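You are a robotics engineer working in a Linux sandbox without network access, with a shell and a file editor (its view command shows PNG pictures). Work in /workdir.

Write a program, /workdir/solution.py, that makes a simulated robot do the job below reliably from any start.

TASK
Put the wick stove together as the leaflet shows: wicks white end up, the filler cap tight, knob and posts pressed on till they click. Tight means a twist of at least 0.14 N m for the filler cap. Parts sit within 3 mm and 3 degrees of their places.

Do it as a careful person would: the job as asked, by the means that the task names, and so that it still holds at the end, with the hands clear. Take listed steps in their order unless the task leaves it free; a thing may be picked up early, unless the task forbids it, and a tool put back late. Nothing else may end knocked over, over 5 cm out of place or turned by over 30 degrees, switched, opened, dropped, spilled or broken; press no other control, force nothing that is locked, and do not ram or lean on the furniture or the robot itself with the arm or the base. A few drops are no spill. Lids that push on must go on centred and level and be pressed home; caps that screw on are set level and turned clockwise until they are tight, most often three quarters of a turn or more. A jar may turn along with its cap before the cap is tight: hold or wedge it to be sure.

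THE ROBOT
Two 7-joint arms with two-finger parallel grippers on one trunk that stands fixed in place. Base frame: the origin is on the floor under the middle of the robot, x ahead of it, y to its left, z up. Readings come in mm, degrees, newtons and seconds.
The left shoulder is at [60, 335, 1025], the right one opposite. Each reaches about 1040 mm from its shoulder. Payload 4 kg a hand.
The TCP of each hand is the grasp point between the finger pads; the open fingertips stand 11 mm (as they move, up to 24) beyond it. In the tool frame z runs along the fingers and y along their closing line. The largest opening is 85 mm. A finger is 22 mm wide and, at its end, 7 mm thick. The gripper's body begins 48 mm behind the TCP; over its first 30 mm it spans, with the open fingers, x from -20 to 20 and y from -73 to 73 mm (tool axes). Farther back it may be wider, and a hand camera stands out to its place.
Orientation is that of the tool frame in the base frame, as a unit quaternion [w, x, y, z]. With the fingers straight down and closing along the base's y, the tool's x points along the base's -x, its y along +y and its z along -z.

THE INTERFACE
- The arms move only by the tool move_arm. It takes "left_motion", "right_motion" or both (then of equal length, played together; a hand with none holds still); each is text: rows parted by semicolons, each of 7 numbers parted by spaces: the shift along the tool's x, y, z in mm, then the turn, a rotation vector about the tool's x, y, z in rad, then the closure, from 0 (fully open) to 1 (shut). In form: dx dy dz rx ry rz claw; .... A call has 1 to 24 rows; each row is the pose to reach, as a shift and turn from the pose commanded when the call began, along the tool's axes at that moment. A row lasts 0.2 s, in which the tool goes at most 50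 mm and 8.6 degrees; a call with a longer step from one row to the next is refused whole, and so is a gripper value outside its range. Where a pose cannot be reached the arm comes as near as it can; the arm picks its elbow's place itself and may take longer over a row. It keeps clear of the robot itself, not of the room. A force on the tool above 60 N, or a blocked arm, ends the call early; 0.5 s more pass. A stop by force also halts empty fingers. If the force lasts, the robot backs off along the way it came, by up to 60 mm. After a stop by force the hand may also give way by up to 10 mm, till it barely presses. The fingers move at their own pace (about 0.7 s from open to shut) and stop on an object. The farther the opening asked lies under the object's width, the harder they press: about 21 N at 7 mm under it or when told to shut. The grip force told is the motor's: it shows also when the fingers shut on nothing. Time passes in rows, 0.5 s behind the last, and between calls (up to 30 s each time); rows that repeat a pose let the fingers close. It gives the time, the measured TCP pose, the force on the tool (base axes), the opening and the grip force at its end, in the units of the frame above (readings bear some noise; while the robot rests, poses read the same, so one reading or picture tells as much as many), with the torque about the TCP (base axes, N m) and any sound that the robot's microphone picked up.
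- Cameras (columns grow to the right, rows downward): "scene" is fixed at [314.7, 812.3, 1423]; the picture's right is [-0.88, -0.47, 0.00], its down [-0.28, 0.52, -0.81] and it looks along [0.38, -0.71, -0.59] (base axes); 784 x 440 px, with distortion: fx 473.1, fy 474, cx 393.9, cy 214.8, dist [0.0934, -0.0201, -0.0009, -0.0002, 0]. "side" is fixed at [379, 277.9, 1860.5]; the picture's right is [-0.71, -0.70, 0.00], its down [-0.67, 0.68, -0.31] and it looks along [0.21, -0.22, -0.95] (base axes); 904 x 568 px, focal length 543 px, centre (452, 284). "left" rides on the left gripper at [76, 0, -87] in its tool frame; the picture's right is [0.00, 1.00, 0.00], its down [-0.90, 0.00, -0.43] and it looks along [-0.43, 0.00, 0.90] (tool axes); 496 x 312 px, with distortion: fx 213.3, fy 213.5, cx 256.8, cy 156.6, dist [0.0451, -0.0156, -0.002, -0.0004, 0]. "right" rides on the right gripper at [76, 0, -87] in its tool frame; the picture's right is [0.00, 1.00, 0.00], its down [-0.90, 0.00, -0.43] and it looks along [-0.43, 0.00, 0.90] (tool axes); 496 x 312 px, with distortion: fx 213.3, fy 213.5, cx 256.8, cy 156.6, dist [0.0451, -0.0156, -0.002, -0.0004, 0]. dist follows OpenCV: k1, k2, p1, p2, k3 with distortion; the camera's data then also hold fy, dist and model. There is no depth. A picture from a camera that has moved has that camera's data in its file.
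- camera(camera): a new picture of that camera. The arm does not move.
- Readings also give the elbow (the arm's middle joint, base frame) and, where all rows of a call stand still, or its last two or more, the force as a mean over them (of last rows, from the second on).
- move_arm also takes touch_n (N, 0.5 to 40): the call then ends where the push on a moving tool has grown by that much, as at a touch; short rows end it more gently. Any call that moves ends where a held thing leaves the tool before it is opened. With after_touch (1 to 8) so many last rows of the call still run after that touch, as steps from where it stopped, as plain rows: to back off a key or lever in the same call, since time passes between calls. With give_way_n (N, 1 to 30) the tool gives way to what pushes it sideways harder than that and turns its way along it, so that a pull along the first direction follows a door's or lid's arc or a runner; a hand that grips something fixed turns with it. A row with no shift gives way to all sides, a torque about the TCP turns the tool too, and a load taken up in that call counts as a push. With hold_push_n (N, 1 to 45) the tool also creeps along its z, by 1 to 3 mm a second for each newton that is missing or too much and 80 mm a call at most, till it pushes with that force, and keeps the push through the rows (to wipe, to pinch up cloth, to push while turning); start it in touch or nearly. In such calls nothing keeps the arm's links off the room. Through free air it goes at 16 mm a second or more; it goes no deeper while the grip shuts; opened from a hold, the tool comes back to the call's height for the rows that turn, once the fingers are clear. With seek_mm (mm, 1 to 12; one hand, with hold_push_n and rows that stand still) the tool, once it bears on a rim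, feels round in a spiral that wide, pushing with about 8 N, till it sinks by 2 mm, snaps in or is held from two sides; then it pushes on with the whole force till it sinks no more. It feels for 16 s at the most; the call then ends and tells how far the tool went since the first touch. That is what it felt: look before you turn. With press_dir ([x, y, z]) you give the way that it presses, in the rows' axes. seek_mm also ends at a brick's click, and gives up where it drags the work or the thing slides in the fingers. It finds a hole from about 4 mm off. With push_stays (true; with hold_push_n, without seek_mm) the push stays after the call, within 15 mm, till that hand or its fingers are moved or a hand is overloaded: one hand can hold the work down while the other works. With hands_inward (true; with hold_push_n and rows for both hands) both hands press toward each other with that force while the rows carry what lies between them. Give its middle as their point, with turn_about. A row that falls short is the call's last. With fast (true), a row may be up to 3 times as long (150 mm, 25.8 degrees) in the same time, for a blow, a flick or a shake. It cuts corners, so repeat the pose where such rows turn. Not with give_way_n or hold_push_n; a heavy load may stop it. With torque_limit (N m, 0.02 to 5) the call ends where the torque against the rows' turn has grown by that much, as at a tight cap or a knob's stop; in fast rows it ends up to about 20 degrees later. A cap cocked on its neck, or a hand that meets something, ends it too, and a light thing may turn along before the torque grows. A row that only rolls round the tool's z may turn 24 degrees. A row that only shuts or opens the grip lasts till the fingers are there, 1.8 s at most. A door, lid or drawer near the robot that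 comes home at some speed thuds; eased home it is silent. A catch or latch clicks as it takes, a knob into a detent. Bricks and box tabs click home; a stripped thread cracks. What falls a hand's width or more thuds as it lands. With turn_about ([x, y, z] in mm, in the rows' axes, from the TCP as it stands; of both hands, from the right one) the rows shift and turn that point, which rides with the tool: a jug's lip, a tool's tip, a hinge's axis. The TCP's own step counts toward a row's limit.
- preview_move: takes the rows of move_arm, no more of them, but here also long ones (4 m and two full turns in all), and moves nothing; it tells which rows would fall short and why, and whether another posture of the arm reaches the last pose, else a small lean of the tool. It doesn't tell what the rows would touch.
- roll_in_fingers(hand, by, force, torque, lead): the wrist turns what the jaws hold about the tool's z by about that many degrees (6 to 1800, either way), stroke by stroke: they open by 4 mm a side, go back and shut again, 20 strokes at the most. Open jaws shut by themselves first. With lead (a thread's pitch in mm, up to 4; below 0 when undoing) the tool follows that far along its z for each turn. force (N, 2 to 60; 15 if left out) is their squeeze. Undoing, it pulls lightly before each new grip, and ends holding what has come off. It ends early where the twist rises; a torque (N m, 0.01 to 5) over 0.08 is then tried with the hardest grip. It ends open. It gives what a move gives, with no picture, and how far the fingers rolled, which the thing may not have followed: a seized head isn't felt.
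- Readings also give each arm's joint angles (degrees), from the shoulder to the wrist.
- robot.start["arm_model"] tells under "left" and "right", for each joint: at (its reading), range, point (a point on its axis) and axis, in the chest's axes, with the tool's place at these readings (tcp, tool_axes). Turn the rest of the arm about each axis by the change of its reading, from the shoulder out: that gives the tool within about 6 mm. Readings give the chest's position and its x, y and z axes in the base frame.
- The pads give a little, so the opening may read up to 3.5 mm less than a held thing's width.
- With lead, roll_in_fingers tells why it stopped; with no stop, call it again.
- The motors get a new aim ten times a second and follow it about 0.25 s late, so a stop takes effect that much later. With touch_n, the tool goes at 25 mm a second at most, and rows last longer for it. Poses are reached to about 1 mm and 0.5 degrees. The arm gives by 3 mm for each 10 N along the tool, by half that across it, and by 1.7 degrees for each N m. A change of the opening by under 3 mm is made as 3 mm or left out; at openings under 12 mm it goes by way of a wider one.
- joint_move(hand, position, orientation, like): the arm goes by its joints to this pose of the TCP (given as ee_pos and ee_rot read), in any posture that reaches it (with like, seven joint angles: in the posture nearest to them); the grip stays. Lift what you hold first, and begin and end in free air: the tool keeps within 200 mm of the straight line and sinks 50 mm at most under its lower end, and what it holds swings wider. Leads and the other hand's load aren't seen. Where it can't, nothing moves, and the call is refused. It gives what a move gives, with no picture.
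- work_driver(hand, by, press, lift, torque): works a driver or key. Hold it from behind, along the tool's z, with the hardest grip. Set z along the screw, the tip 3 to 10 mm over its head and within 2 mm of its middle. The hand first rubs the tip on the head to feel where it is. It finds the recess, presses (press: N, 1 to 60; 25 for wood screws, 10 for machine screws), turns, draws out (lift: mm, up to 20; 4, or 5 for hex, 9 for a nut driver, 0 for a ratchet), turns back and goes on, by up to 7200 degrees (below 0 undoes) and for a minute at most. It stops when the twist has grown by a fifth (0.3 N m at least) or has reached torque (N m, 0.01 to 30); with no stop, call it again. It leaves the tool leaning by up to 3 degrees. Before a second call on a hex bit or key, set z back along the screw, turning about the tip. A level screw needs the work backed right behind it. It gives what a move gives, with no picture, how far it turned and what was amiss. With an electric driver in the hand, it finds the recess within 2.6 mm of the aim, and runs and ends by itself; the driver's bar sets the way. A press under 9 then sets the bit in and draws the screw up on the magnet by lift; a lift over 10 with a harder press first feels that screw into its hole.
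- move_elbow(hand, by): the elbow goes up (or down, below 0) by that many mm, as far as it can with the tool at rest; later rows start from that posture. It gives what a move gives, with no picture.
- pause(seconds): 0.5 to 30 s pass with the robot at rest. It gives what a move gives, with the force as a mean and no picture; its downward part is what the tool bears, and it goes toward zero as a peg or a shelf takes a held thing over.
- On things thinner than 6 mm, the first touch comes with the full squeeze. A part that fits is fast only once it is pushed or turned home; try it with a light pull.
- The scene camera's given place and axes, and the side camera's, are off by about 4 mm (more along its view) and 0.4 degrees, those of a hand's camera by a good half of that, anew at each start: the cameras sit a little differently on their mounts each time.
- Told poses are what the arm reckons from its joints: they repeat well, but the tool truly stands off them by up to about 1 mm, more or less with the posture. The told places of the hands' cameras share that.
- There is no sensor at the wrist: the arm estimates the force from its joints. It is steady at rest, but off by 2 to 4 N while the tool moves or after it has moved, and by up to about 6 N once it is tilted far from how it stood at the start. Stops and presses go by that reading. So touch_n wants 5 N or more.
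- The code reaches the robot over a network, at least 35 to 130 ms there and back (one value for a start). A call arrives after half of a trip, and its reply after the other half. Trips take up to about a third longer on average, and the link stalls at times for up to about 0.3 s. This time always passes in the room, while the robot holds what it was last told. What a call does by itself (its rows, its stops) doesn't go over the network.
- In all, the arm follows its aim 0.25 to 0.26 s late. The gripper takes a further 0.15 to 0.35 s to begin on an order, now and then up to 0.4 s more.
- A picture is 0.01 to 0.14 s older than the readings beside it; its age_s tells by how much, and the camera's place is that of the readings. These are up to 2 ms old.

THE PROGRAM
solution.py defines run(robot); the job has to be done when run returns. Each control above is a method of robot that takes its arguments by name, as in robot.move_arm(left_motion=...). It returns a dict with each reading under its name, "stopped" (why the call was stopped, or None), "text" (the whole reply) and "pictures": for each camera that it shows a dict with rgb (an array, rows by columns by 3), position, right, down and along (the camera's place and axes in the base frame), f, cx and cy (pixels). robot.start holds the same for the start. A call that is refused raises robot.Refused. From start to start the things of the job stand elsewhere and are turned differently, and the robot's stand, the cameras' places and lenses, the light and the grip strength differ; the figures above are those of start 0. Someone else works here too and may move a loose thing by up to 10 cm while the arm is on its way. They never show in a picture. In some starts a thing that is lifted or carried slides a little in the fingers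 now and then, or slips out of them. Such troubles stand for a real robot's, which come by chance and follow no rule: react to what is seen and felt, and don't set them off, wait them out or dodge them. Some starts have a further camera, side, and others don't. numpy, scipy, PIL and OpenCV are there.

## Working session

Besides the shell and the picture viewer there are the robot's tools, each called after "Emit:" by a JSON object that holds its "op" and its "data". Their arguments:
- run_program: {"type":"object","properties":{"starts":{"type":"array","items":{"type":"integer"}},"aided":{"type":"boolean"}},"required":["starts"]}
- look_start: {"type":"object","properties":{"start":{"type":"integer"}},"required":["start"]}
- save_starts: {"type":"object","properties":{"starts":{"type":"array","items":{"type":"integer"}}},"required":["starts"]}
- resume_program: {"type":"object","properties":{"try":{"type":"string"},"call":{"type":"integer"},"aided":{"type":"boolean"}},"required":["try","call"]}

Start 0 reads:
t: 0.0
left_ee_pos: [412.7, 202.7, 1084.4]
left_ee_rot: [0.001, 0.0, 1.0, 0.0]
left_contact_force: [0.0, 0.0, 0.0]
left_moment: [0.0, 0.0, 0.0]
left_grip_width: 85.1
left_finger_force: 0.1
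left_joint angles: [-3.6, 10.5, -28.4, 89.1, 5.1, 81.6, 154.9]
left_elbow: [133.1, 340.9, 1439.3]
right_ee_pos: [438.3, -140.9, 1062.8]
right_ee_rot: [0.001, 0.001, 1.0, 0.001]
right_contact_force: [0.0, 0.0, 0.0]
right_moment: [0.0, 0.0, 0.0]
right_grip_width: 85.1
right_finger_force: 0.0
right_joint angles: [-1.5, 20.0, -39.7, 84.0, 12.8, 80.6, 141.3]
right_elbow: [199.0, -340.0, 1422.2]
chest position: [0.1, 0.0, 1024.9]
chest axes: [[1.0, -0.0002, 0.0], [0.0002, 1.0, 0.0], [0.0, 0.0, 1.0]]
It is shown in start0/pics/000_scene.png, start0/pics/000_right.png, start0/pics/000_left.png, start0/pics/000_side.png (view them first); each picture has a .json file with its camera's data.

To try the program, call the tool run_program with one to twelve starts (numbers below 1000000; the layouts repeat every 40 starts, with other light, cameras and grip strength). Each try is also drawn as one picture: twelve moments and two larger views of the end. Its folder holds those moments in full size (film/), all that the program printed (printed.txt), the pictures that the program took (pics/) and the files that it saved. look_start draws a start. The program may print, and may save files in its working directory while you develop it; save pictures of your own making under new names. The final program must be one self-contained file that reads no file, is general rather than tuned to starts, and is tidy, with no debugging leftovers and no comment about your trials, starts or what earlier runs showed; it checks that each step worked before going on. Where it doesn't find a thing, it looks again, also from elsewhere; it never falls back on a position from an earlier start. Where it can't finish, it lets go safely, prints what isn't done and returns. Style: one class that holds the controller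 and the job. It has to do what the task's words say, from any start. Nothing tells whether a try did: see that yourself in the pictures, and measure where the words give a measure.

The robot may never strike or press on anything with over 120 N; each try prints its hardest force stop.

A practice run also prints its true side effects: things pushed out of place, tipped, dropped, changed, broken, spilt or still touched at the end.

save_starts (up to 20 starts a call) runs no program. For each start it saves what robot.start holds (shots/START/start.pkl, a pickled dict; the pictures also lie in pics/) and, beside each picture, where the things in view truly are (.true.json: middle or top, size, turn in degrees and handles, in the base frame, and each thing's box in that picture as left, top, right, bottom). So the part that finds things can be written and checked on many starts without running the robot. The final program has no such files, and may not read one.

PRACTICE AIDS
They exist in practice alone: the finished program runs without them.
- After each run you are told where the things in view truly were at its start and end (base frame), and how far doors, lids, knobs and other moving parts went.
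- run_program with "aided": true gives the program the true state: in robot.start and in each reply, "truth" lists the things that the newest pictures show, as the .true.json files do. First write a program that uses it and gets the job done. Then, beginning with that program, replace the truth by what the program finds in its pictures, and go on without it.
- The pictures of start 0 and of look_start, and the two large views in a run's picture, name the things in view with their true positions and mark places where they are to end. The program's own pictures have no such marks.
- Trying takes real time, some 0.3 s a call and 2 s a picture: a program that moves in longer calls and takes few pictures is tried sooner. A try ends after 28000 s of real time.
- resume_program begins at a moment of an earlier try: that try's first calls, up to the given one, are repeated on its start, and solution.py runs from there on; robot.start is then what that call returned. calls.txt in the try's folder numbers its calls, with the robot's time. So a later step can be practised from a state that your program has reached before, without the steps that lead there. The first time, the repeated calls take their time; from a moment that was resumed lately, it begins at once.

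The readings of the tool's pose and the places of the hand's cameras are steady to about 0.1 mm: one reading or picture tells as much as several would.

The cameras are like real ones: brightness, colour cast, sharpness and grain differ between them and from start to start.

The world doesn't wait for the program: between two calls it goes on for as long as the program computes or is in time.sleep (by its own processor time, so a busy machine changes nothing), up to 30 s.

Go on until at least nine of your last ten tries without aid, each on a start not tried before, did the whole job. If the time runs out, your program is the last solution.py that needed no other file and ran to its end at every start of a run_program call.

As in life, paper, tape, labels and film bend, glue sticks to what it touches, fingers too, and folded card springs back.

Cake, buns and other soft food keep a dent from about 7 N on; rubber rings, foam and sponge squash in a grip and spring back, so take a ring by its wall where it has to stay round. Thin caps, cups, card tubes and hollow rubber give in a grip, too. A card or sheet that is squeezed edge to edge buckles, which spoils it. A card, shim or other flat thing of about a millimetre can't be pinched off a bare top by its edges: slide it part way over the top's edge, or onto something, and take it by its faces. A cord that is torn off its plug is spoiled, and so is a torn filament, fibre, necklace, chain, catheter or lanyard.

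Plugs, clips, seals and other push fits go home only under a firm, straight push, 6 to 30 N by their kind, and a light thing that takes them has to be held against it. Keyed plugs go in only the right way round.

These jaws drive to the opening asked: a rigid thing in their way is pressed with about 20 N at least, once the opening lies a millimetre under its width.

```bash
cd /workdir; ls -laR . | head -50; cat start0/pics/*.json; nproc; free -g; python3 -c "import sys,cv2,scipy,numpy;print(sys.version,cv2.__version__,scipy.__version__,numpy.__version__)"; pip list 2>/dev/null
```

```text
.:
total 16
drwxr-xr-x  4 agent agent 4096 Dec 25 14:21 .
drwxr-xr-x 22 root  root  4096 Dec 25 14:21 ..
drwxr-xr-x  2 agent agent 4096 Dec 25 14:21 pics
drwxr-xr-x  3 agent agent 4096 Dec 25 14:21 start0

./pics:
total 8
drwxr-xr-x 2 agent agent 4096 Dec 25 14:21 .
drwxr-xr-x 4 agent agent 4096 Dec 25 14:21 ..

./start0:
total 12
drwxr-xr-x 3 agent agent 4096 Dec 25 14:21 .
drwxr-xr-x 4 agent agent 4096 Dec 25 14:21 ..
drwxr-xr-x 2 agent agent 4096 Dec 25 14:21 pics

./start0/pics:
total 1948
drwxr-xr-x 2 agent agent   4096 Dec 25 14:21 .
drwxr-xr-x 3 agent agent   4096 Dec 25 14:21 ..
-rw-r--r-- 1 agent agent    273 Jan  1  1970 000_left.json
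-rw-r--r-- 1 agent agent 267908 Jan  1  1970 000_left.png
-rw-r--r-- 1 agent agent    272 Jan  1  1970 000_right.json
-rw-r--r-- 1 agent agent 247220 Jan  1  1970 000_right.png
-rw-r--r-- 1 agent agent    275 Jan  1  1970 000_scene.json
-rw-r--r-- 1 agent agent 571607 Jan  1  1970 000_scene.png
-rw-r--r-- 1 agent agent    197 Jan  1  1970 000_side.json
-rw-r--r-- 1 agent agent 873922 Jan  1  1970 000_side.png
{"position": [337.0, 202.4, 1172.4], "right": [-0.0002, 1.0, 0.0005], "down": [0.9027, -0.0001, 0.4304], "along": [0.4304, 0.0006, -0.9027], "f": 213.3, "cx": 256.8, "cy": 156.6, "fy": 213.5, "dist": [0.0451, -0.0156, -0.002, -0.0004, 0], "model": "radial", "age_s": 0.027}{"position": [362.4, -140.9, 1148.3], "right": [0.0012, 1.0, 0.0022], "down": [0.9027, -0.002, 0.4304], "along": [0.4304, 0.0015, -0.9027], "f": 213.3, "cx": 256.8, "cy": 156.6, "fy": 213.5, "dist": [0.0451, -0.0156, -0.002, -0.0004, 0], "model": "radial", "age_s": 0.051}{"position": [314.7, 812.3, 1423.0], "right": [-0.8842, -0.4672, 0.0], "down": [-0.2759, 0.5222, -0.807], "along": [0.377, -0.7135, -0.5906], "f": 473.1, "cx": 393.9, "cy": 214.8, "fy": 474.0, "dist": [0.0934, -0.0201, -0.0009, -0.0002, 0], "model": "radial", "age_s": 0.119}{"position": [379.0, 277.9, 1860.5], "right": [-0.7122, -0.7019, 0.0], "down": [-0.6685, 0.6783, -0.3051], "along": [0.2142, -0.2173, -0.9523], "f": 542.7, "cx": 452.0, "cy": 284.0, "age_s": 0.085}2
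               total        used        free      shared  buff/cache   available
Mem:               3           0           3           0           0           3
Swap:              0           0           0
3.13.15 (main, Aug  5 2026, 12:25:43) [GCC 15.3.0] 4.12.0 1.16.1 2.3.5
```

View /workdir/start0/pics/000_scene.png

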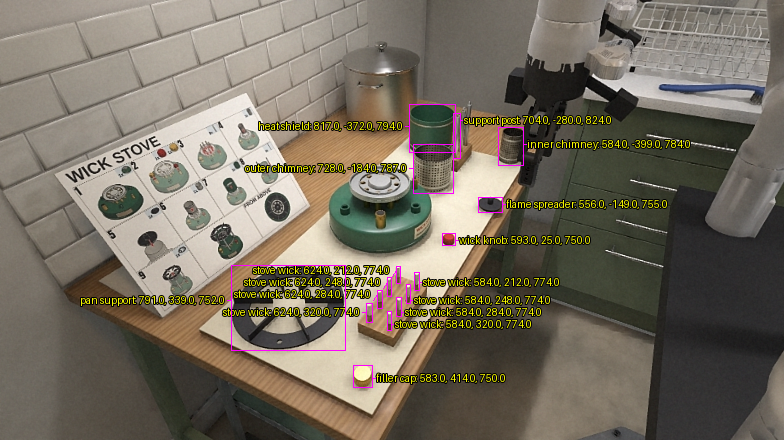

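View /workdir/start0/pics/000_right.png

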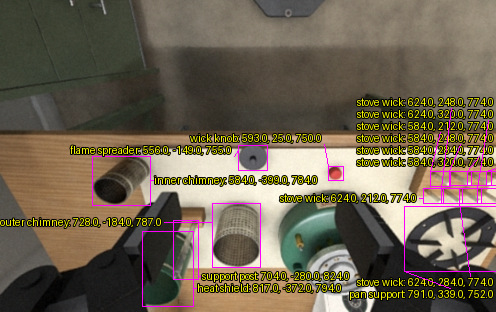

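View /workdir/start0/pics/000_left.png

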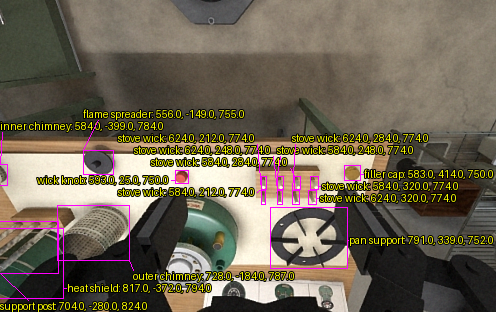

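View /workdir/start0/pics/000_side.png

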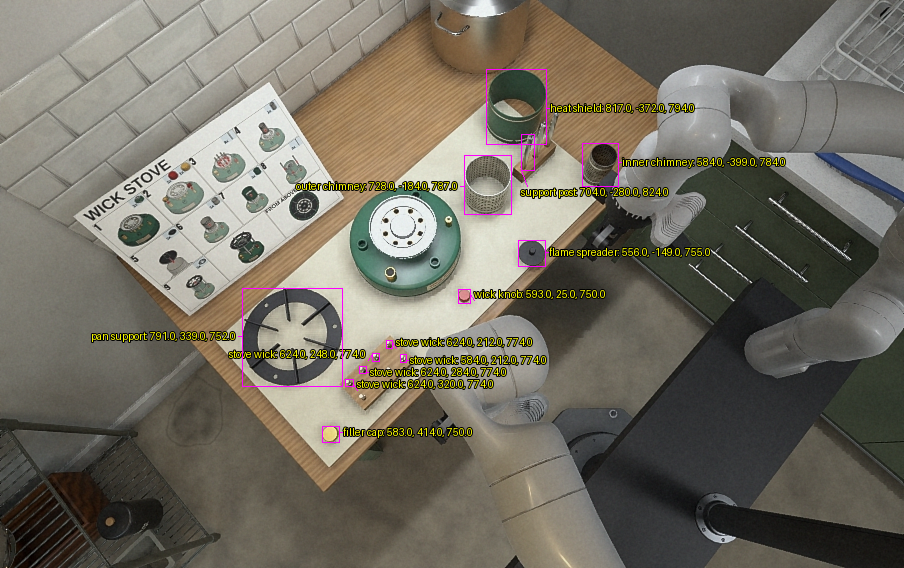

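Emit:
{"op": "save_starts", "data": {"starts": [0,1,2,3,4,5,6,7,8,9,10,11,12,13,14,15,16,17,18,19]}}

```text
shots/0: start.pkl, pics/000_scene.true.json, pics/000_right.true.json, pics/000_left.true.json, pics/000_side.true.json
shots/1: start.pkl, pics/000_scene.true.json, pics/000_right.true.json, pics/000_left.true.json, pics/000_side.true.json
shots/2: start.pkl, pics/000_scene.true.json, pics/000_right.true.json, pics/000_left.true.json, pics/000_side.true.json
shots/3: start.pkl, pics/000_scene.true.json, pics/000_right.true.json, pics/000_left.true.json, pics/000_side.true.json
shots/4: start.pkl, pics/000_scene.true.json, pics/000_right.true.json, pics/000_left.true.json, pics/000_side.true.json
shots/5: start.pkl, pics/000_scene.true.json, pics/000_right.true.json, pics/000_left.true.json, pics/000_side.true.json
shots/6: start.pkl, pics/000_scene.true.json, pics/000_right.true.json, pics/000_left.true.json, pics/000_side.true.json
shots/7: start.pkl, pics/000_scene.true.json, pics/000_right.true.json, pics/000_left.true.json, pics/000_side.true.json
shots/8: start.pkl, pics/000_scene.true.json, pics/000_right.true.json, pics/000_left.true.json, pics/000_side.true.json
shots/9: start.pkl, pics/000_scene.true.json, pics/000_right.true.json, pics/000_left.true.json, pics/000_side.true.json
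shots/10: start.pkl, pics/000_scene.true.json, pics/000_right.true.json, pics/000_left.true.json, pics/000_side.true.json
shots/11: start.pkl, pics/000_scene.true.json, pics/000_right.true.json, pics/000_left.true.json, pics/000_side.true.json
shots/12: start.pkl, pics/000_scene.true.json, pics/000_right.true.json, pics/000_left.true.json, pics/000_side.true.json
shots/13: start.pkl, pics/000_scene.true.json, pics/000_right.true.json, pics/000_left.true.json, pics/000_side.true.json
shots/14: start.pkl, pics/000_scene.true.json, pics/000_right.true.json, pics/000_left.true.json, pics/000_side.true.json
shots/15: start.pkl, pics/000_scene.true.json, pics/000_right.true.json, pics/000_left.true.json, pics/000_side.true.json
shots/16: start.pkl, pics/000_scene.true.json, pics/000_right.true.json, pics/000_left.true.json, pics/000_side.true.json
shots/17: start.pkl, pics/000_scene.true.json, pics/000_right.true.json, pics/000_left.true.json, pics/000_side.true.json
shots/18: start.pkl, pics/000_scene.true.json, pics/000_right.true.json, pics/000_left.true.json, pics/000_side.true.json
shots/19: start.pkl, pics/000_scene.true.json, pics/000_right.true.json, pics/000_left.true.json, pics/000_side.true.json
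```

Emit:
{"op": "save_starts", "data": {"starts": [20,21,22,23,24,25,26,27,28,29,30,31,32,33,34,35,36,37,38,39]}}

```text
shots/20: start.pkl, pics/000_scene.true.json, pics/000_right.true.json, pics/000_left.true.json, pics/000_side.true.json
shots/21: start.pkl, pics/000_scene.true.json, pics/000_right.true.json, pics/000_left.true.json, pics/000_side.true.json
shots/22: start.pkl, pics/000_scene.true.json, pics/000_right.true.json, pics/000_left.true.json, pics/000_side.true.json
shots/23: start.pkl, pics/000_scene.true.json, pics/000_right.true.json, pics/000_left.true.json, pics/000_side.true.json
shots/24: start.pkl, pics/000_scene.true.json, pics/000_right.true.json, pics/000_left.true.json, pics/000_side.true.json
shots/25: start.pkl, pics/000_scene.true.json, pics/000_right.true.json, pics/000_left.true.json, pics/000_side.true.json
shots/26: start.pkl, pics/000_scene.true.json, pics/000_right.true.json, pics/000_left.true.json, pics/000_side.true.json
shots/27: start.pkl, pics/000_scene.true.json, pics/000_right.true.json, pics/000_left.true.json, pics/000_side.true.json
shots/28: start.pkl, pics/000_scene.true.json, pics/000_right.true.json, pics/000_left.true.json, pics/000_side.true.json
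shots/29: start.pkl, pics/000_scene.true.json, pics/000_right.true.json, pics/000_left.true.json, pics/000_side.true.json
shots/30: start.pkl, pics/000_scene.true.json, pics/000_right.true.json, pics/000_left.true.json, pics/000_side.true.json
shots/31: start.pkl, pics/000_scene.true.json, pics/000_right.true.json, pics/000_left.true.json, pics/000_side.true.json
shots/32: start.pkl, pics/000_scene.true.json, pics/000_right.true.json, pics/000_left.true.json, pics/000_side.true.json
shots/33: start.pkl, pics/000_scene.true.json, pics/000_right.true.json, pics/000_left.true.json, pics/000_side.true.json
shots/34: start.pkl, pics/000_scene.true.json, pics/000_right.true.json, pics/000_left.true.json, pics/000_side.true.json
shots/35: start.pkl, pics/000_scene.true.json, pics/000_right.true.json, pics/000_left.true.json, pics/000_side.true.json
shots/36: start.pkl, pics/000_scene.true.json, pics/000_right.true.json, pics/000_left.true.json, pics/000_side.true.json
shots/37: start.pkl, pics/000_scene.true.json, pics/000_right.true.json, pics/000_left.true.json, pics/000_side.true.json
shots/38: start.pkl, pics/000_scene.true.json, pics/000_right.true.json, pics/000_left.true.json, pics/000_side.true.json
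shots/39: start.pkl, pics/000_scene.true.json, pics/000_right.true.json, pics/000_left.true.json, pics/000_side.true.json
```

```bash
cd /workdir; ls -R shots/0; cat shots/0/pics/000_side.true.json; echo; python3 -c "
import pickle
d=pickle.load(open('shots/0/start.pkl','rb'))
for k,v in d.items():
    if k=='pictures':
        for c,p in v.items(): print(c,{kk:(vv if kk!='rgb' else vv.shape) for kk,vv in p.items()})
    else: print(k,repr(v))
"
```

```text
shots/0:
pics
start.pkl

shots/0/pics:
000_left.json
000_left.png
000_left.true.json
000_right.json
000_right.png
000_right.true.json
000_scene.json
000_scene.png
000_scene.true.json
000_side.json
000_side.png
000_side.true.json
{"time_s": 0.0, "things": [{"name": "stove wick", "centre": [584.0, 320.0, 774.0], "size": [8.0, 8.0, 64.0], "yaw": -90.0, "tilt": 0, "foot_top_z": [742.0, 806.0]}, {"name": "stove wick", "centre": [584.0, 284.0, 774.0], "size": [8.0, 8.0, 64.0], "yaw": -90.0, "tilt": 0, "foot_top_z": [742.0, 806.0]}, {"name": "stove wick", "centre": [584.0, 248.0, 774.0], "size": [8.0, 8.0, 64.0], "yaw": -90.0, "tilt": 0, "foot_top_z": [742.0, 806.0]}, {"name": "stove wick", "centre": [584.0, 212.0, 774.0], "size": [8.0, 8.0, 64.0], "yaw": -90.0, "tilt": 0, "foot_top_z": [742.0, 806.0], "box": [400, 354, 406, 362]}, {"name": "stove wick", "centre": [624.0, 320.0, 774.0], "size": [8.0, 8.0, 64.0], "yaw": -90.0, "tilt": 0, "foot_top_z": [742.0, 806.0], "box": [345, 379, 353, 386]}, {"name": "stove wick", "centre": [624.0, 284.0, 774.0], "size": [8.0, 8.0, 64.0], "yaw": -90.0, "tilt": 0, "foot_top_z": [742.0, 806.0], "box": [359, 366, 366, 373]}, {"name": "stove wick", "centre": [624.0, 248.0, 774.0], "size": [8.0, 8.0, 64.0], "yaw": -90.0, "tilt": 0, "foot_top_z": [742.0, 806.0], "box": [372, 353, 379, 361]},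 {"name": "stove wick", "centre": [624.0, 212.0, 774.0], "size": [8.0, 8.0, 64.0], "yaw": -90.0, "tilt": 0, "foot_top_z": [742.0, 806.0], "box": [386, 340, 392, 348]}, {"name": "inner chimney", "centre": [584.0, -399.0, 784.0], "size": [58.0, 57.0, 85.0], "yaw": -105.0, "tilt": 0, "foot_top_z": [742.0, 827.0], "box": [582, 143, 618, 186]}, {"name": "outer chimney", "centre": [728.0, -184.0, 787.0], "size": [98.0, 98.0, 90.0], "yaw": 177.0, "tilt": 0, "foot_top_z": [742.0, 832.0], "box": [464, 155, 511, 214]}, {"name": "heat shield", "centre": [817.0, -372.0, 794.0], "size": [128.0, 128.0, 105.0], "yaw": 87.0, "tilt": 0, "foot_top_z": [742.0, 847.0], "box": [486, 69, 546, 144]}, {"name": "flame spreader", "centre": [556.0, -149.0, 755.0], "size": [59.0, 59.0, 26.0], "yaw": -112.0, "tilt": 0, "foot_top_z": [742.0, 768.0], "box": [518, 240, 545, 266]}, {"name": "pan support", "centre": [791.0, 339.0, 752.0], "size": [206.0, 208.0, 20.0], "yaw": -153.0, "tilt": 0, "foot_top_z": [742.0, 762.0], "box": [242, 288, 342, 386]}, {"name": "filler cap", "centre": [583.0, 414.0, 750.0], "size": [30.0, 30.0, 16.0], "yaw": 127.0, "tilt": 0, "foot_top_z": [742.0, 758.0], "box": [322, 426, 339, 442]}, {"name": "wick knob", "centre": [593.0, 25.0, 750.0], "size": [26.0, 26.0, 17.0], "yaw": 54.0, "tilt": 0, "foot_top_z": [742.0, 759.0], "box": [458, 289, 470, 303]}, {"name": "support post", "centre": [704.0, -280.0, 824.0], "size": [12.0, 12.0, 165.0], "yaw": -90.0, "tilt": 0, "foot_top_z": [742.0, 907.0], "box": [521, 134, 534, 170]}]}
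stopped None
text 't: 0.0\nleft_ee_pos: [412.7, 202.7, 1084.4]\nleft_ee_rot: [0.001, 0.0, 1.0, 0.0]\nleft_contact_force: [0.0, 0.0, 0.0]\nleft_moment: [0.0, 0.0, 0.0]\nleft_grip_width: 85.1\nleft_finger_force: 0.1\nleft_joint angles: [-3.6, 10.5, -28.4, 89.1, 5.1, 81.6, 154.9]\nleft_elbow: [133.1, 340.9, 1439.3]\nright_ee_pos: [438.3, -140.9, 1062.8]\nright_ee_rot: [0.001, 0.001, 1.0, 0.001]\nright_contact_force: [0.0, 0.0, 0.0]\nright_moment: [0.0, 0.0, 0.0]\nright_grip_width: 85.1\nright_finger_force: 0.0\nright_joint angles: [-1.5, 20.0, -39.7, 84.0, 12.8, 80.6, 141.3]\nright_elbow: [199.0, -340.0, 1422.2]\nchest position: [0.1, 0.0, 1024.9]\nchest axes: [[1.0, -0.0002, 0.0], [0.0002, 1.0, 0.0], [0.0, 0.0, 1.0]]'
t 0.0
left_ee_pos [412.7, 202.7, 1084.4]
left_ee_rot [0.001, 0.0, 1.0, 0.0]
left_contact_force [0.0, 0.0, 0.0]
left_moment [0.0, 0.0, 0.0]
left_grip_width 85.1
left_finger_force 0.1
left_joint angles [-3.6, 10.5, -28.4, 89.1, 5.1, 81.6, 154.9]
left_elbow [133.1, 340.9, 1439.3]
right_ee_pos [438.3, -140.9, 1062.8]
right_ee_rot [0.001, 0.001, 1.0, 0.001]
right_contact_force [0.0, 0.0, 0.0]
right_moment [0.0, 0.0, 0.0]
right_grip_width 85.1
right_finger_force 0.0
right_joint angles [-1.5, 20.0, -39.7, 84.0, 12.8, 80.6, 141.3]
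right_elbow [199.0, -340.0, 1422.2]
chest position [0.1, 0.0, 1024.9]
chest axes [[1.0, -0.0002, 0.0], [0.0002, 1.0, 0.0], [0.0, 0.0, 1.0]]
scene {'position': array([ 314.7,  812.3, 1423. ]), 'right': array([-0.8842, -0.4672,  0.    ]), 'down': array([-0.2759,  0.5222, -0.807 ]), 'along': array([ 0.377 , -0.7135, -0.5906]), 'f': 473.1, 'cx': 393.9, 'cy': 214.8, 'fy': 474.0, 'dist': array([ 0.0934, -0.0201, -0.0009, -0.0002,  0.    ]), 'model': 'radial', 'age_s': 0.119, 'rgb': (440, 784, 3)}
right {'position': array([ 362.4, -140.9, 1148.3]), 'right': array([0.0012, 1.    , 0.0022]), 'down': array([ 0.9027, -0.002 ,  0.4304]), 'along': array([ 0.4304,  0.0015, -0.9027]), 'f': 213.3, 'cx': 256.8, 'cy': 156.6, 'fy': 213.5, 'dist': array([ 0.0451, -0.0156, -0.002 , -0.0004,  0.    ]), 'model': 'radial', 'age_s': 0.051, 'rgb': (312, 496, 3)}
left {'position': array([ 337. ,  202.4, 1172.4]), 'right': array([-2.e-04,  1.e+00,  5.e-04]), 'down': array([ 9.027e-01, -1.000e-04,  4.304e-01]), 'along': array([ 4.304e-01,  6.000e-04, -9.027e-01]), 'f': 213.3, 'cx': 256.8, 'cy': 156.6, 'fy': 213.5, 'dist': array([ 0.0451, -0.0156, -0.002 , -0.0004,  0.    ]), 'model': 'radial', 'age_s': 0.027, 'rgb': (312, 496, 3)}
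side {'position': array([ 379. ,  277.9, 1860.5]), 'right': array([-0.7122, -0.7019,  0.    ]), 'down': array([-0.6685,  0.6783, -0.3051]), 'along': array([ 0.2142, -0.2173, -0.9523]), 'f': 542.7, 'cx': 452.0, 'cy': 284.0, 'age_s': 0.085, 'rgb': (568, 904, 3)}
arm_model {'left': {'at': [-3.61, 10.52, -28.36, 89.07, 5.05, 81.59, 154.94], 'range': [[-175.0, 175.0], [-126.0, 126.0], [-175.0, 175.0], [2.0, 145.0], [-175.0, 175.0], [-117.0, 117.0], [-175.0, 175.0]], 'point': [[60.0, 330.0, -128.4], [59.7, 335.4, 0.0], [97.6, 344.1, 206.8], [133.3, 340.8, 414.2], [317.5, 247.6, 384.7], [412.3, 203.0, 369.3], [412.6, 202.8, 201.9]], 'axis': [[0.0, 0.0, -1.0], [-0.0629, 0.998, 0.0], [0.1822, 0.0115, 0.9832], [0.4107, 0.9077, -0.0867], [0.8962, -0.4193, -0.1446], [0.4238, 0.9057, 0.0005], [0.0017, -0.0003, -1.0]], 'slides': [False, False, False, False, False, False, False], 'tcp': [412.8, 202.8, 59.8], 'tool_axes': [[-1.0, 0.0002, -0.0017], [0.0002, 1.0, -0.0003], [0.0017, -0.0003, -1.0]]}, 'right': {'at': [-1.46, 19.95, -39.75, 83.96, 12.79, 80.56, 141.26], 'range': [[-175.0, 175.0], [-126.0, 126.0], [-175.0, 175.0], [2.0, 145.0], [-175.0, 175.0], [-117.0, 117.0], [-175.0, 175.0]], 'point': [[60.0, -330.0, -128.4], [59.9, -335.4, 0.0], [131.5, -343.6, 197.8], [199.5, -340.4, 396.9], [356.4, -206.9, 364.5], [437.9, -141.5, 347.4], [438.1, -141.2, 179.9]], 'axis': [[0.0, 0.0, 1.0], [0.0254, 0.9997, 0.0], [-0.3411, 0.0087, -0.94], [-0.5813, 0.7839, 0.2182], [-0.7705, -0.6165, 0.162], [-0.6248, 0.7808, -0.0002], [-0.0017, -0.0011, 1.0]], 'slides': [False, False, False, False, False, False, False], 'tcp': [438.4, -141.0, 37.9], 'tool_axes': [[-1.0, 0.0014, -0.0017], [0.0014, 1.0, 0.0011], [0.0017, 0.0011, -1.0]]}}
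```

```bash
cd /workdir; mkdir -p v; cat > t1.py <<'E'
import pickle,json,numpy as np,cv2
for s in range(40):
    d=pickle.load(open(f'shots/{s}/start.pkl','rb'))
    things={}
    al=[]
    for c in d['pictures']:
        for t in json.load(open(f'shots/{s}/pics/000_{c}.true.json'))['things']:
            k=(t['name'],tuple(t['centre']))
            things[k]=t
    print('== start',s,list(d['pictures']),{c:(p['rgb'].shape[:2],p['f']) for c,p in d['pictures'].items()},d['pictures']['scene']['position'],d['left_ee_pos'],d['right_ee_pos'],d['chest position'])
    w=[t for t in things.values() if t['name']=='stove wick']
    print('  wicks',len(w),np.mean([t['centre'] for t in w],0),w[0]['size'],w[0]['yaw'],set(t['tilt'] for t in w))
    print('  ',' | '.join(f"{t['name'][:9]} {[int(v) for v in t['centre']]} {[int(v) for v in t['size']]} {int(t['yaw'])} {t['tilt']}" for t in things.values() if t['name']!='stove wick'))
E
python3 t1.py | head -60
```

```text
== start 0 ['scene', 'right', 'left', 'side'] {'scene': ((440, 784), 473.1), 'right': ((312, 496), 213.3), 'left': ((312, 496), 213.3), 'side': ((568, 904), 542.7)} [ 314.7  812.3 1423. ] [412.7, 202.7, 1084.4] [438.3, -140.9, 1062.8] [0.1, 0.0, 1024.9]
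  wicks 8 [604. 266. 774.] [8.0, 8.0, 64.0] -90.0 {0}
   inner chi [584, -399, 784] [58, 57, 85] -105 0 | outer chi [728, -184, 787] [98, 98, 90] 177 0 | heat shie [817, -372, 794] [128, 128, 105] 87 0 | flame spr [556, -149, 755] [59, 59, 26] -112 0 | pan suppo [791, 339, 752] [206, 208, 20] -153 0 | filler ca [583, 414, 750] [30, 30, 16] 127 0 | wick knob [593, 25, 750] [26, 26, 17] 54 0 | support p [704, -280, 824] [12, 12, 165] -90 0
== start 1 ['scene', 'right', 'left', 'side'] {'scene': ((440, 784), 372.0), 'right': ((312, 496), 213.3), 'left': ((312, 496), 213.3), 'side': ((568, 904), 615.5)} [ 840.8 -520.2 1718.1] [451.6, 303.2, 1078.2] [426.0, -173.1, 1092.1] [0.1, -0.1, 1024.6]
  wicks 8 [454. 216. 774.] [8.0, 8.0, 64.0] -90.0 {0}
   inner chi [446, -44, 784] [58, 57, 85] 94 0 | outer chi [621, -219, 787] [98, 98, 90] 115 0 | heat shie [649, -398, 794] [128, 128, 105] 12 0 | flame spr [492, -446, 755] [59, 59, 26] 140 0 | pan suppo [668, 243, 752] [206, 208, 20] 111 0 | filler ca [404, 408, 750] [30, 30, 16] -47 0 | wick knob [456, 52, 750] [26, 26, 17] -168 0 | support p [554, -330, 824] [12, 12, 165] -90 0
== start 2 ['scene', 'right', 'left', 'side'] {'scene': ((440, 784), 459.9), 'right': ((312, 496), 213.3), 'left': ((312, 496), 213.3), 'side': ((568, 904), 688.1)} [ 226.2  857.2 1576.5] [481.3, 414.5, 1100.3] [370.0, -68.2, 1132.6] [-0.0, -0.0, 1024.7]
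  wicks 8 [404. 366. 774.] [8.0, 8.0, 64.0] -90.0 {0}
   inner chi [434, -331, 778] [58, 57, 85] 12 14 | outer chi [659, -65, 787] [98, 98, 90] -175 0 | heat shie [619, -215, 794] [128, 128, 105] -90 0 | flame spr [504, -69, 755] [59, 59, 26] 54 0 | pan suppo [643, 434, 752] [206, 208, 20] -175 0 | filler ca [460, 574, 744] [30, 30, 16] 8 27 | wick knob [417, 194, 750] [26, 26, 17] 5 0 | support p [504, -180, 824] [12, 12, 165] -90 0
== start 3 ['scene', 'right', 'left', 'side'] {'scene': ((440, 784), 565.7), 'right': ((312, 496), 213.3), 'left': ((312, 496), 213.3), 'side': ((568, 904), 758.3)} [  634.8 -1000.9  1871.4] [434.8, 150.2, 1096.7] [431.7, -158.6, 1094.2] [0.1, -0.1, 1024.9]
  wicks 8 [504. 216. 774.] [8.0, 8.0, 64.0] -90.0 {0}
   inner chi [568, -479, 778] [58, 57, 85] -125 14 | outer chi [778, -278, 787] [98, 98, 90] -9 0 | heat shie [702, -435, 794] [128, 128, 105] 79 0 | flame spr [487, -68, 755] [59, 59, 26] -153 0 | pan suppo [707, 331, 752] [206, 208, 20] 134 0 | filler ca [524, 363, 750] [30, 30, 16] -51 0 | wick knob [501, 23, 750] [26, 26, 17] 11 0 | support p [604, -330, 824] [12, 12, 165] -90 0
== start 4 ['scene', 'right', 'left', 'side'] {'scene': ((440, 784), 413.9), 'right': ((312, 496), 213.3), 'left': ((312, 496), 213.3), 'side': ((568, 904), 780.3)} [ 680.6 -527.3 1709.1] [403.1, 221.2, 1106.7] [360.8, -105.9, 1147.4] [-0.0, -0.0, 1024.6]
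  wicks 8 [454. 266. 774.] [8.0, 8.0, 64.0] -90.0 {0}
   inner chi [567, -195, 784] [58, 57, 85] -95 0 | outer chi [782, -176, 782] [98, 98, 90] -1 9 | heat shie [669, -315, 794] [128, 128, 105] -90 0 | flame spr [403, -38, 755] [59, 59, 26] -174 0 | pan suppo [643, 332, 752] [206, 208, 20] 19 0 | filler ca [417, 396, 750] [30, 30, 16] 77 0 | wick knob [432, 24, 750] [26, 26, 17] 110 0 | support p [554, -280, 824] [12, 12, 165] -90 0
== start 5 ['scene', 'right', 'left', 'side'] {'scene': ((440, 784), 512.6), 'right': ((312, 496), 213.3), 'left': ((312, 496), 213.3), 'side': ((568, 904), 475.4)} [ 122.6  733.5 1631.5] [429.3, 430.3, 1107.7] [376.4, -3.6, 1062.0] [0.0, 0.1, 1024.8]
  wicks 8 [454. 366. 774.] [8.0, 8.0, 64.0] -90.0 {0}
   inner chi [516, -48, 784] [58, 57, 85] -6 0 | outer chi [708, -76, 787] [98, 98, 90] -17 0 | heat shie [669, -215, 794] [128, 128, 105] -90 0 | flame spr [424, -178, 755] [59, 59, 26] -95 0 | pan suppo [646, 488, 752] [206, 208, 20] 143 0 | filler ca [445, 467, 750] [30, 30, 16] -84 0 | wick knob [427, -310, 743] [26, 26, 17] -176 86 | support p [554, -180, 824] [12, 12, 165] -90 0
== start 6 ['scene', 'right', 'left', 'side'] {'scene': ((440, 784), 426.5), 'right': ((312, 496), 213.3), 'left': ((312, 496), 213.3), 'side': ((568, 904), 780.3)} [ 401.3 -488.7 1732.3] [476.6, 360.9, 1111.0] [375.2, -28.1, 1055.6] [-0.0, 0.1, 1024.8]
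  wicks 8 [504. 316. 774.] [8.0, 8.0, 64.0] -90.0 {0}
   inner chi [544, -113, 784] [58, 57, 85] 0 0 | outer chi [819, -110, 784] [98, 98, 90] 11 12 | heat shie [701, -325, 794] [128, 128, 105] -83 0 | flame spr [468, -283, 755] [59, 59, 26] -155 0 | pan suppo [693, 431, 752] [206, 208, 20] -109 0 | filler ca [439, 518, 744] [30, 30, 16] -107 28 | wick knob [628, -69, 750] [26, 26, 17] -19 0 | support p [604, -230, 824] [12, 12, 165] -90 0
== start 7 ['scene', 'right', 'left', 'side'] {'scene': ((440, 784), 592.4), 'right': ((312, 496), 213.3), 'left': ((312, 496), 213.3), 'side': ((568, 904), 605.8)} [  -5.4 -785.8 1661.7] [412.4, 354.1, 1081.7] [371.7, -57.2, 1139.2] [-0.0, -0.1, 1024.8]
  wicks 8 [554. 366. 774.] [8.0, 8.0, 64.0] -90.0 {0}
   inner chi [623, -91, 784] [58, 57, 85] -18 0 | outer chi [784, -70, 787] [98, 98, 90] -90 0 | heat shie [752, -222, 794] [128, 128, 105] 100 0 | flame spr [496, 62, 755] [59, 59, 26] -116 0 | pan suppo [765, 400, 752] [206, 208, 20] 165 0 | filler ca [583, 574, 744] [30, 30, 16] 179 27 | wick knob [614, -310, 745] [26, 26, 17] -99 39 | support p [654, -180, 824] [12, 12, 165] -90 0
== start 8 ['scene', 'right', 'left', 'side'] {'scene': ((440, 784), 424.5), 'right': ((312, 496), 213.3), 'left': ((312, 496), 213.3), 'side': ((568, 904), 748.0)} [ 234.1  703.7 1480.9] [428.0, 168.4, 1090.3] [467.7, -276.4, 1077.7] [-0.0, -0.0, 1024.8]
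  wicks 8 [454. 166. 774.] [8.0, 8.0, 64.0] -90.0 {0}
   inner chi [492, -373, 784] [58, 57, 85] 68 0 | outer chi [647, -268, 787] [98, 98, 90] -53 0 | heat shie [669, -415, 794] [128, 128, 105] -90 0 | flame spr [467, -468, 755] [59, 59, 26] 41 0 | pan suppo [664, 244, 752] [206, 208, 20] 166 0 | filler ca [402, 370, 745] [30, 30, 16] -32 35 | wick knob [442, 49, 750] [26, 26, 17] -169 0 | support p [554, -380, 824] [12, 12, 165] -90 0
== start 9 ['scene', 'right', 'left', 'side'] {'scene': ((440, 784), 592.4), 'right': ((312, 496), 213.3), 'left': ((312, 496), 213.3), 'side': ((568, 904), 608.2)} [  47.8  727.4 2019.9] [413.7, 352.7, 1139.7] [373.3, -48.3, 1148.0] [0.1, -0.1, 1024.9]
  wicks 8 [504. 366. 774.] [8.0, 8.0, 64.0] -90.0 {0}
   inner chi [572, -91, 784] [58, 57, 85] -139 0 | outer chi [829, -59, 783] [98, 98, 90] -97 10 | heat shie [719, -215, 794] [128, 128, 105] -90 0 | flame spr [477, -197, 755] [59, 59, 26] 59 0 | pan suppo [666, 469, 752] [206, 208, 20] 93 0 | filler ca [427, 594, 738] [30, 30, 16] 130 180 | wick knob [426, -83, 745] [26, 26, 17] -62 40 | support p [604, -180, 824] [12, 12, 165] -90 0
== start 10 ['scene', 'right', 'left', 'side'] {'scene': ((440, 784), 547.3), 'right': ((312, 496), 213.3), 'left': ((312, 496), 213.3), 'side': ((568, 904), 448.9)} [ 121.2 -805.2 1420.5] [417.2, 193.4, 1082.8] [434.6, -152.1, 1110.3] [-0.0, 0.0, 1025.1]
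  wicks 8 [404. 216. 774.] [8.0, 8.0, 64.0] -90.0 {0}
   inner chi [450, -434, 784] [58, 57, 85] 175 0 | outer chi [657, -214, 787] [98, 98, 90] -1 0 | heat shie [595, -422, 794] [128, 128, 105] 98 0 | flame spr [431, -292, 755] [59, 59, 26] -54 0 | pan suppo [615, 261, 752] [206, 208, 20] -16 0 | filler ca [443, 391, 750] [30, 30, 16] 43 0 | wick knob [558, -224, 750] [26, 26, 17] -92 0 | support p [504, -330, 824] [12, 12, 165] -90 0
== start 11 ['scene', 'right', 'left', 'side'] {'scene': ((440, 784), 395.2), 'right': ((312, 496), 213.3), 'left': ((312, 496), 213.3), 'side': ((568, 904), 752.2)} [ 426.8 -729.2 1613.6] [483.2, 249.6, 1062.9] [426.6, -171.0, 1065.3] [0.0, 0.1, 1024.8]
  wicks 8 [554. 216. 774.] [8.0, 8.0, 64.0] -90.0 {0}
   inner chi [512, -189, 784] [58, 57, 85] -135 0 | outer chi [784, -220, 787] [98, 98, 90] -90 0 | heat shie [769, -365, 794] [128, 128, 105] -90 0 | flame spr [546, -470, 749] [59, 59, 26] -59 17 | pan suppo [790, 291, 752] [206, 208, 20] 89 0 | filler ca [528, 432, 738] [30, 30, 16] -125 0 | wick knob [497, -376, 750] [26, 26, 17] 63 0 | support p [654, -330, 824] [12, 12, 165] -90 0
== start 12 ['scene', 'right', 'left', 'side'] {'scene': ((440, 784), 552.6), 'right': ((312, 496), 213.3), 'left': ((312, 496), 213.3), 'side': ((568, 904), 673.7)} [ 222.4 -702.2 1451.4] [490.6, 402.0, 1114.5] [374.8, -34.7, 1137.2] [0.0, 0.0, 1024.9]
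  wicks 8 [554. 366. 774.] [8.0, 8.0, 64.0] -90.0 {0}
   inner chi [498, 80, 784] [58, 57, 85] -161 0 | outer chi [845, -90, 787] [98, 98, 90] 116 0 | heat shie [752, -329, 791] [128, 128, 105] 84 8 | flame spr [582, -247, 755] [59, 59, 26] 87 0 | pan suppo [758, 477, 752] [206, 208, 20] 108 0 | filler ca [514, 555, 750] [30, 30, 16] -147 0 | wick knob [517, 201, 750] [26, 26, 17] -176 0 | support p [654, -180, 824] [12, 12, 165] -90 0
== start 13 ['scene', 'right', 'left', 'side'] {'scene': ((440, 784), 462.4), 'right': ((312, 496), 213.3), 'left': ((312, 496), 213.3), 'side': ((568, 904), 499.1)} [ 133.3 -624.3 1558.2] [484.5, 246.4, 1064.3] [368.2, -79.6, 1137.5] [-0.1, 0.0, 1025.0]
  wicks 8 [504. 266. 774.] [8.0, 8.0, 64.0] -90.0 {0}
   inner chi [455, -249, 784] [58, 57, 85] -132 0 | outer chi [620, -175, 787] [98, 98, 90] -98 0 | heat shie [811, -204, 793] [128, 128, 105] 165 10 | flame spr [505, -409, 752] [59, 59, 26] 112 27 | pan suppo [702, 332, 752] [206, 208, 20] 2 0 | filler ca [446, 446, 750] [30, 30, 16] 165 0 | wick knob [513, 99, 750] [26, 26, 17] 128 0 | support p [604, -280, 824] [12, 12, 165] -90 0
== start 14 ['scene', 'right', 'left', 'side'] {'scene': ((440, 784), 402.7), 'right': ((312, 496), 213.3), 'left': ((312, 496), 213.3), 'side': ((568, 904), 780.3)} [ 641.9 -697.1 1624.5] [462.1, 285.8, 1094.1] [420.4, -187.3, 1143.1] [0.1, -0.0, 1024.9]
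  wicks 8 [454. 216. 774.] [8.0, 8.0, 64.0] -90.0 {0}
   inner chi [462, -223, 784] [58, 57, 85] 85 0 | outer chi [649, -204, 787] [98, 98, 90] -95 0 | heat shie [656, -383, 794] [128, 128, 105] 160 0 | flame spr [405, -387, 755] [59, 59, 26] -17 0 | pan suppo [647, 283, 752] [206, 208, 20] -32 0 | filler ca [403, 372, 750] [30, 30, 16] -136 0 | wick knob [377, -299, 744] [26, 26, 17] 20 39 | support p [554, -330, 824] [12, 12, 165] -90 0
== start 15 ['scene', 'right', 'left', 'side'] {'scene': ((440, 784), 592.4), 'right': ((312, 496), 213.3), 'left': ((312, 496), 213.3), 'side': ((568, 904), 522.3)} [-143.2  905.9 1717.1] [513.7, 360.1, 1044.3] [374.7, -32.5, 1055.1] [0.1, -0.1, 1024.7]
  wicks 8 [504. 316. 774.] [8.0, 8.0, 64.0] -90.0 {0}
   inner chi [484, -40, 784] [58, 57, 85] 23 0 | outer chi [734, -120, 787] [98, 98, 90] -90 0 | heat shie [482, -348, 791] [128, 128, 105] 131 8 | flame spr [635, -149, 755] [59, 59, 26] -169 0 | pan suppo [741, 414, 752] [206, 208, 20] -175 0 | filler ca [538, 434, 750] [30, 30, 16] 149 0 | wick knob [567, -195, 750] [26, 26, 17] -7 0 | support p [604, -230, 824] [12, 12, 165] -90 0
== start 16 ['scene', 'right', 'left', 'side'] {'scene': ((440, 784), 512.7), 'right': ((312, 496), 213.3), 'left': ((312, 496), 213.3), 'side': ((568, 904), 602.4)} [ 462.5 -789.  1404.1] [546.4, 431.2, 1048.1] [451.3, -87.1, 1074.3] [-0.0, -0.0, 1024.7]
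  wicks 8 [504. 266. 774.] [8.0, 8.0, 64.0] -90.0 {0}
   inner chi [444, -49, 784] [58, 57, 85] -66 0 | outer chi [606, -175, 787] [98, 98, 90] 73 0 | heat shie [719, -315, 794] [128, 128, 105] -90 0 | flame spr [451, -274, 755] [59, 59, 26] -147 0 | pan suppo [708, 337, 752] [206, 208, 20] 1 0 | filler ca [511, 442, 750] [30, 30, 16] -166 0 | wick knob [441, -186, 750] [26, 26, 17] -169 0 | support p [604, -280, 824] [12, 12, 165] -90 0
== start 17 ['scene', 'right', 'left', 'side'] {'scene': ((440, 784), 482.3), 'right': ((312, 496), 213.3), 'left': ((312, 496), 213.3), 'side': ((568, 904), 772.9)} [ 174.1 -790.2 1400.1] [407.9, 210.7, 1091.4] [360.4, -106.6, 1141.8] [0.1, -0.1, 1024.7]
  wicks 8 [404. 216. 774.] [8.0, 8.0, 64.0] -90.0 {0}
   inner chi [364, -162, 784] [58, 57, 85] 154 0 | outer chi [552, -233, 787] [98, 98, 90] 92 0 | heat shie [619, -365, 794] [128, 128, 105] -90 0 | flame spr [374, -359, 755] [59, 59, 26] 134 0 | pan suppo [618, 232, 752] [206, 208, 20] -90 0 | filler ca [451, 423, 744] [30, 30, 16] -19 29 | wick knob [328, -70, 745] [26, 26, 17] 94 39 | support p [504, -330, 824] [12, 12, 165] -90 0
== start 18 ['scene', 'right', 'left', 'side'] {'scene': ((440, 784), 443.2), 'right': ((312, 496), 213.3), 'left': ((312, 496), 213.3), 'side': ((568, 904), 780.3)} [ 137.8 -715.1 1488.4] [449.6, 305.5, 1046.3] [430.3, -161.2, 1063.9] [0.1, 0.1, 1024.9]
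  wicks 8 [404. 216. 774.] [8.0, 8.0, 64.0] -90.0 {0}
   inner chi [379, -53, 784] [58, 57, 85] 133 0 | outer chi [732, -217, 782] [98, 98, 90] -108 9 | heat shie [619, -365, 794] [128, 128, 105] -90 0 | flame spr [397, -418, 755] [59, 59, 26] 47 0 | pan suppo [579, 255, 752] [206, 208, 20] -90 0 | filler ca [412, 408, 750] [30, 30, 16] 92 0 | wick knob [343, -239, 750] [26, 26, 17] 101 0 | support p [504, -330, 824] [12, 12, 165] -90 0
== start 19 ['scene', 'right', 'left', 'side'] {'scene': ((440, 784), 465.2), 'right': ((312, 496), 213.3), 'left': ((312, 496), 213.3), 'side': ((568, 904), 601.6)} [ 408.4  671.4 1533.9] [410.3, 206.1, 1135.6] [492.6, -230.2, 1046.5] [0.0, 0.2, 1024.8]
  wicks 8 [554. 166. 774.] [8.0, 8.0, 64.0] -90.0 {0}
   inner chi [843, -270, 784] [58, 57, 85] 82 0 | outer chi [718, -282, 787] [98, 98, 90] -86 0 | heat shie [769, -415, 794] [128, 128, 105] -90 0 | flame spr [510, -246, 755] [59, 59, 26] -179 0 | pan suppo [753, 200, 752] [206, 208, 20] 28 0 | filler ca [527, 295, 750] [30, 30, 16] -63 0 | wick knob [609, -236, 750] [26, 26, 17] 92 0 | support p [654, -380, 824] [12, 12, 165] -90 0Traceback (most recent call last):
  File "/workdir/t1.py", line 13, in <module>
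    print('  ',' | '.join(f"{t['name'][:9]} {[int(v) for v in t['centre']]} {[int(v) for v in t['size']]} {int(t['yaw'])} {t['tilt']}" for t in things.values() if t['name']!='stove wick'))
    ~~~~~^^^^^^^^^^^^^^^^^^^^^^^^^^^^^^^^^^^^^^^^^^^^^^^^^^^^^^^^^^^^^^^^^^^^^^^^^^^^^^^^^^^^^^^^^^^^^^^^^^^^^^^^^^^^^^^^^^^^^^^^^^^^^^^^^^^^^^^^^^^^^^^^^^^^^^^^^^^^^^^^^^^^^^^^^^^^^^^^^^^
BrokenPipeError: [Errno 32] Broken pipe
```

```bash
cd /workdir; python3 -c "
import pickle,cv2,numpy as np
d=pickle.load(open('shots/0/start.pkl','rb'))
im=d['pictures']['side']['rgb'][:,:,::-1]
cv2.imwrite('v/a.png',cv2.resize(im[70:330,60:350],None,fx=4,fy=4,interpolation=cv2.INTER_CUBIC))
cv2.imwrite('v/b.png',cv2.resize(im[50:470,230:640],None,fx=3,fy=3,interpolation=cv2.INTER_CUBIC))
"
```

```text
(no output)
```

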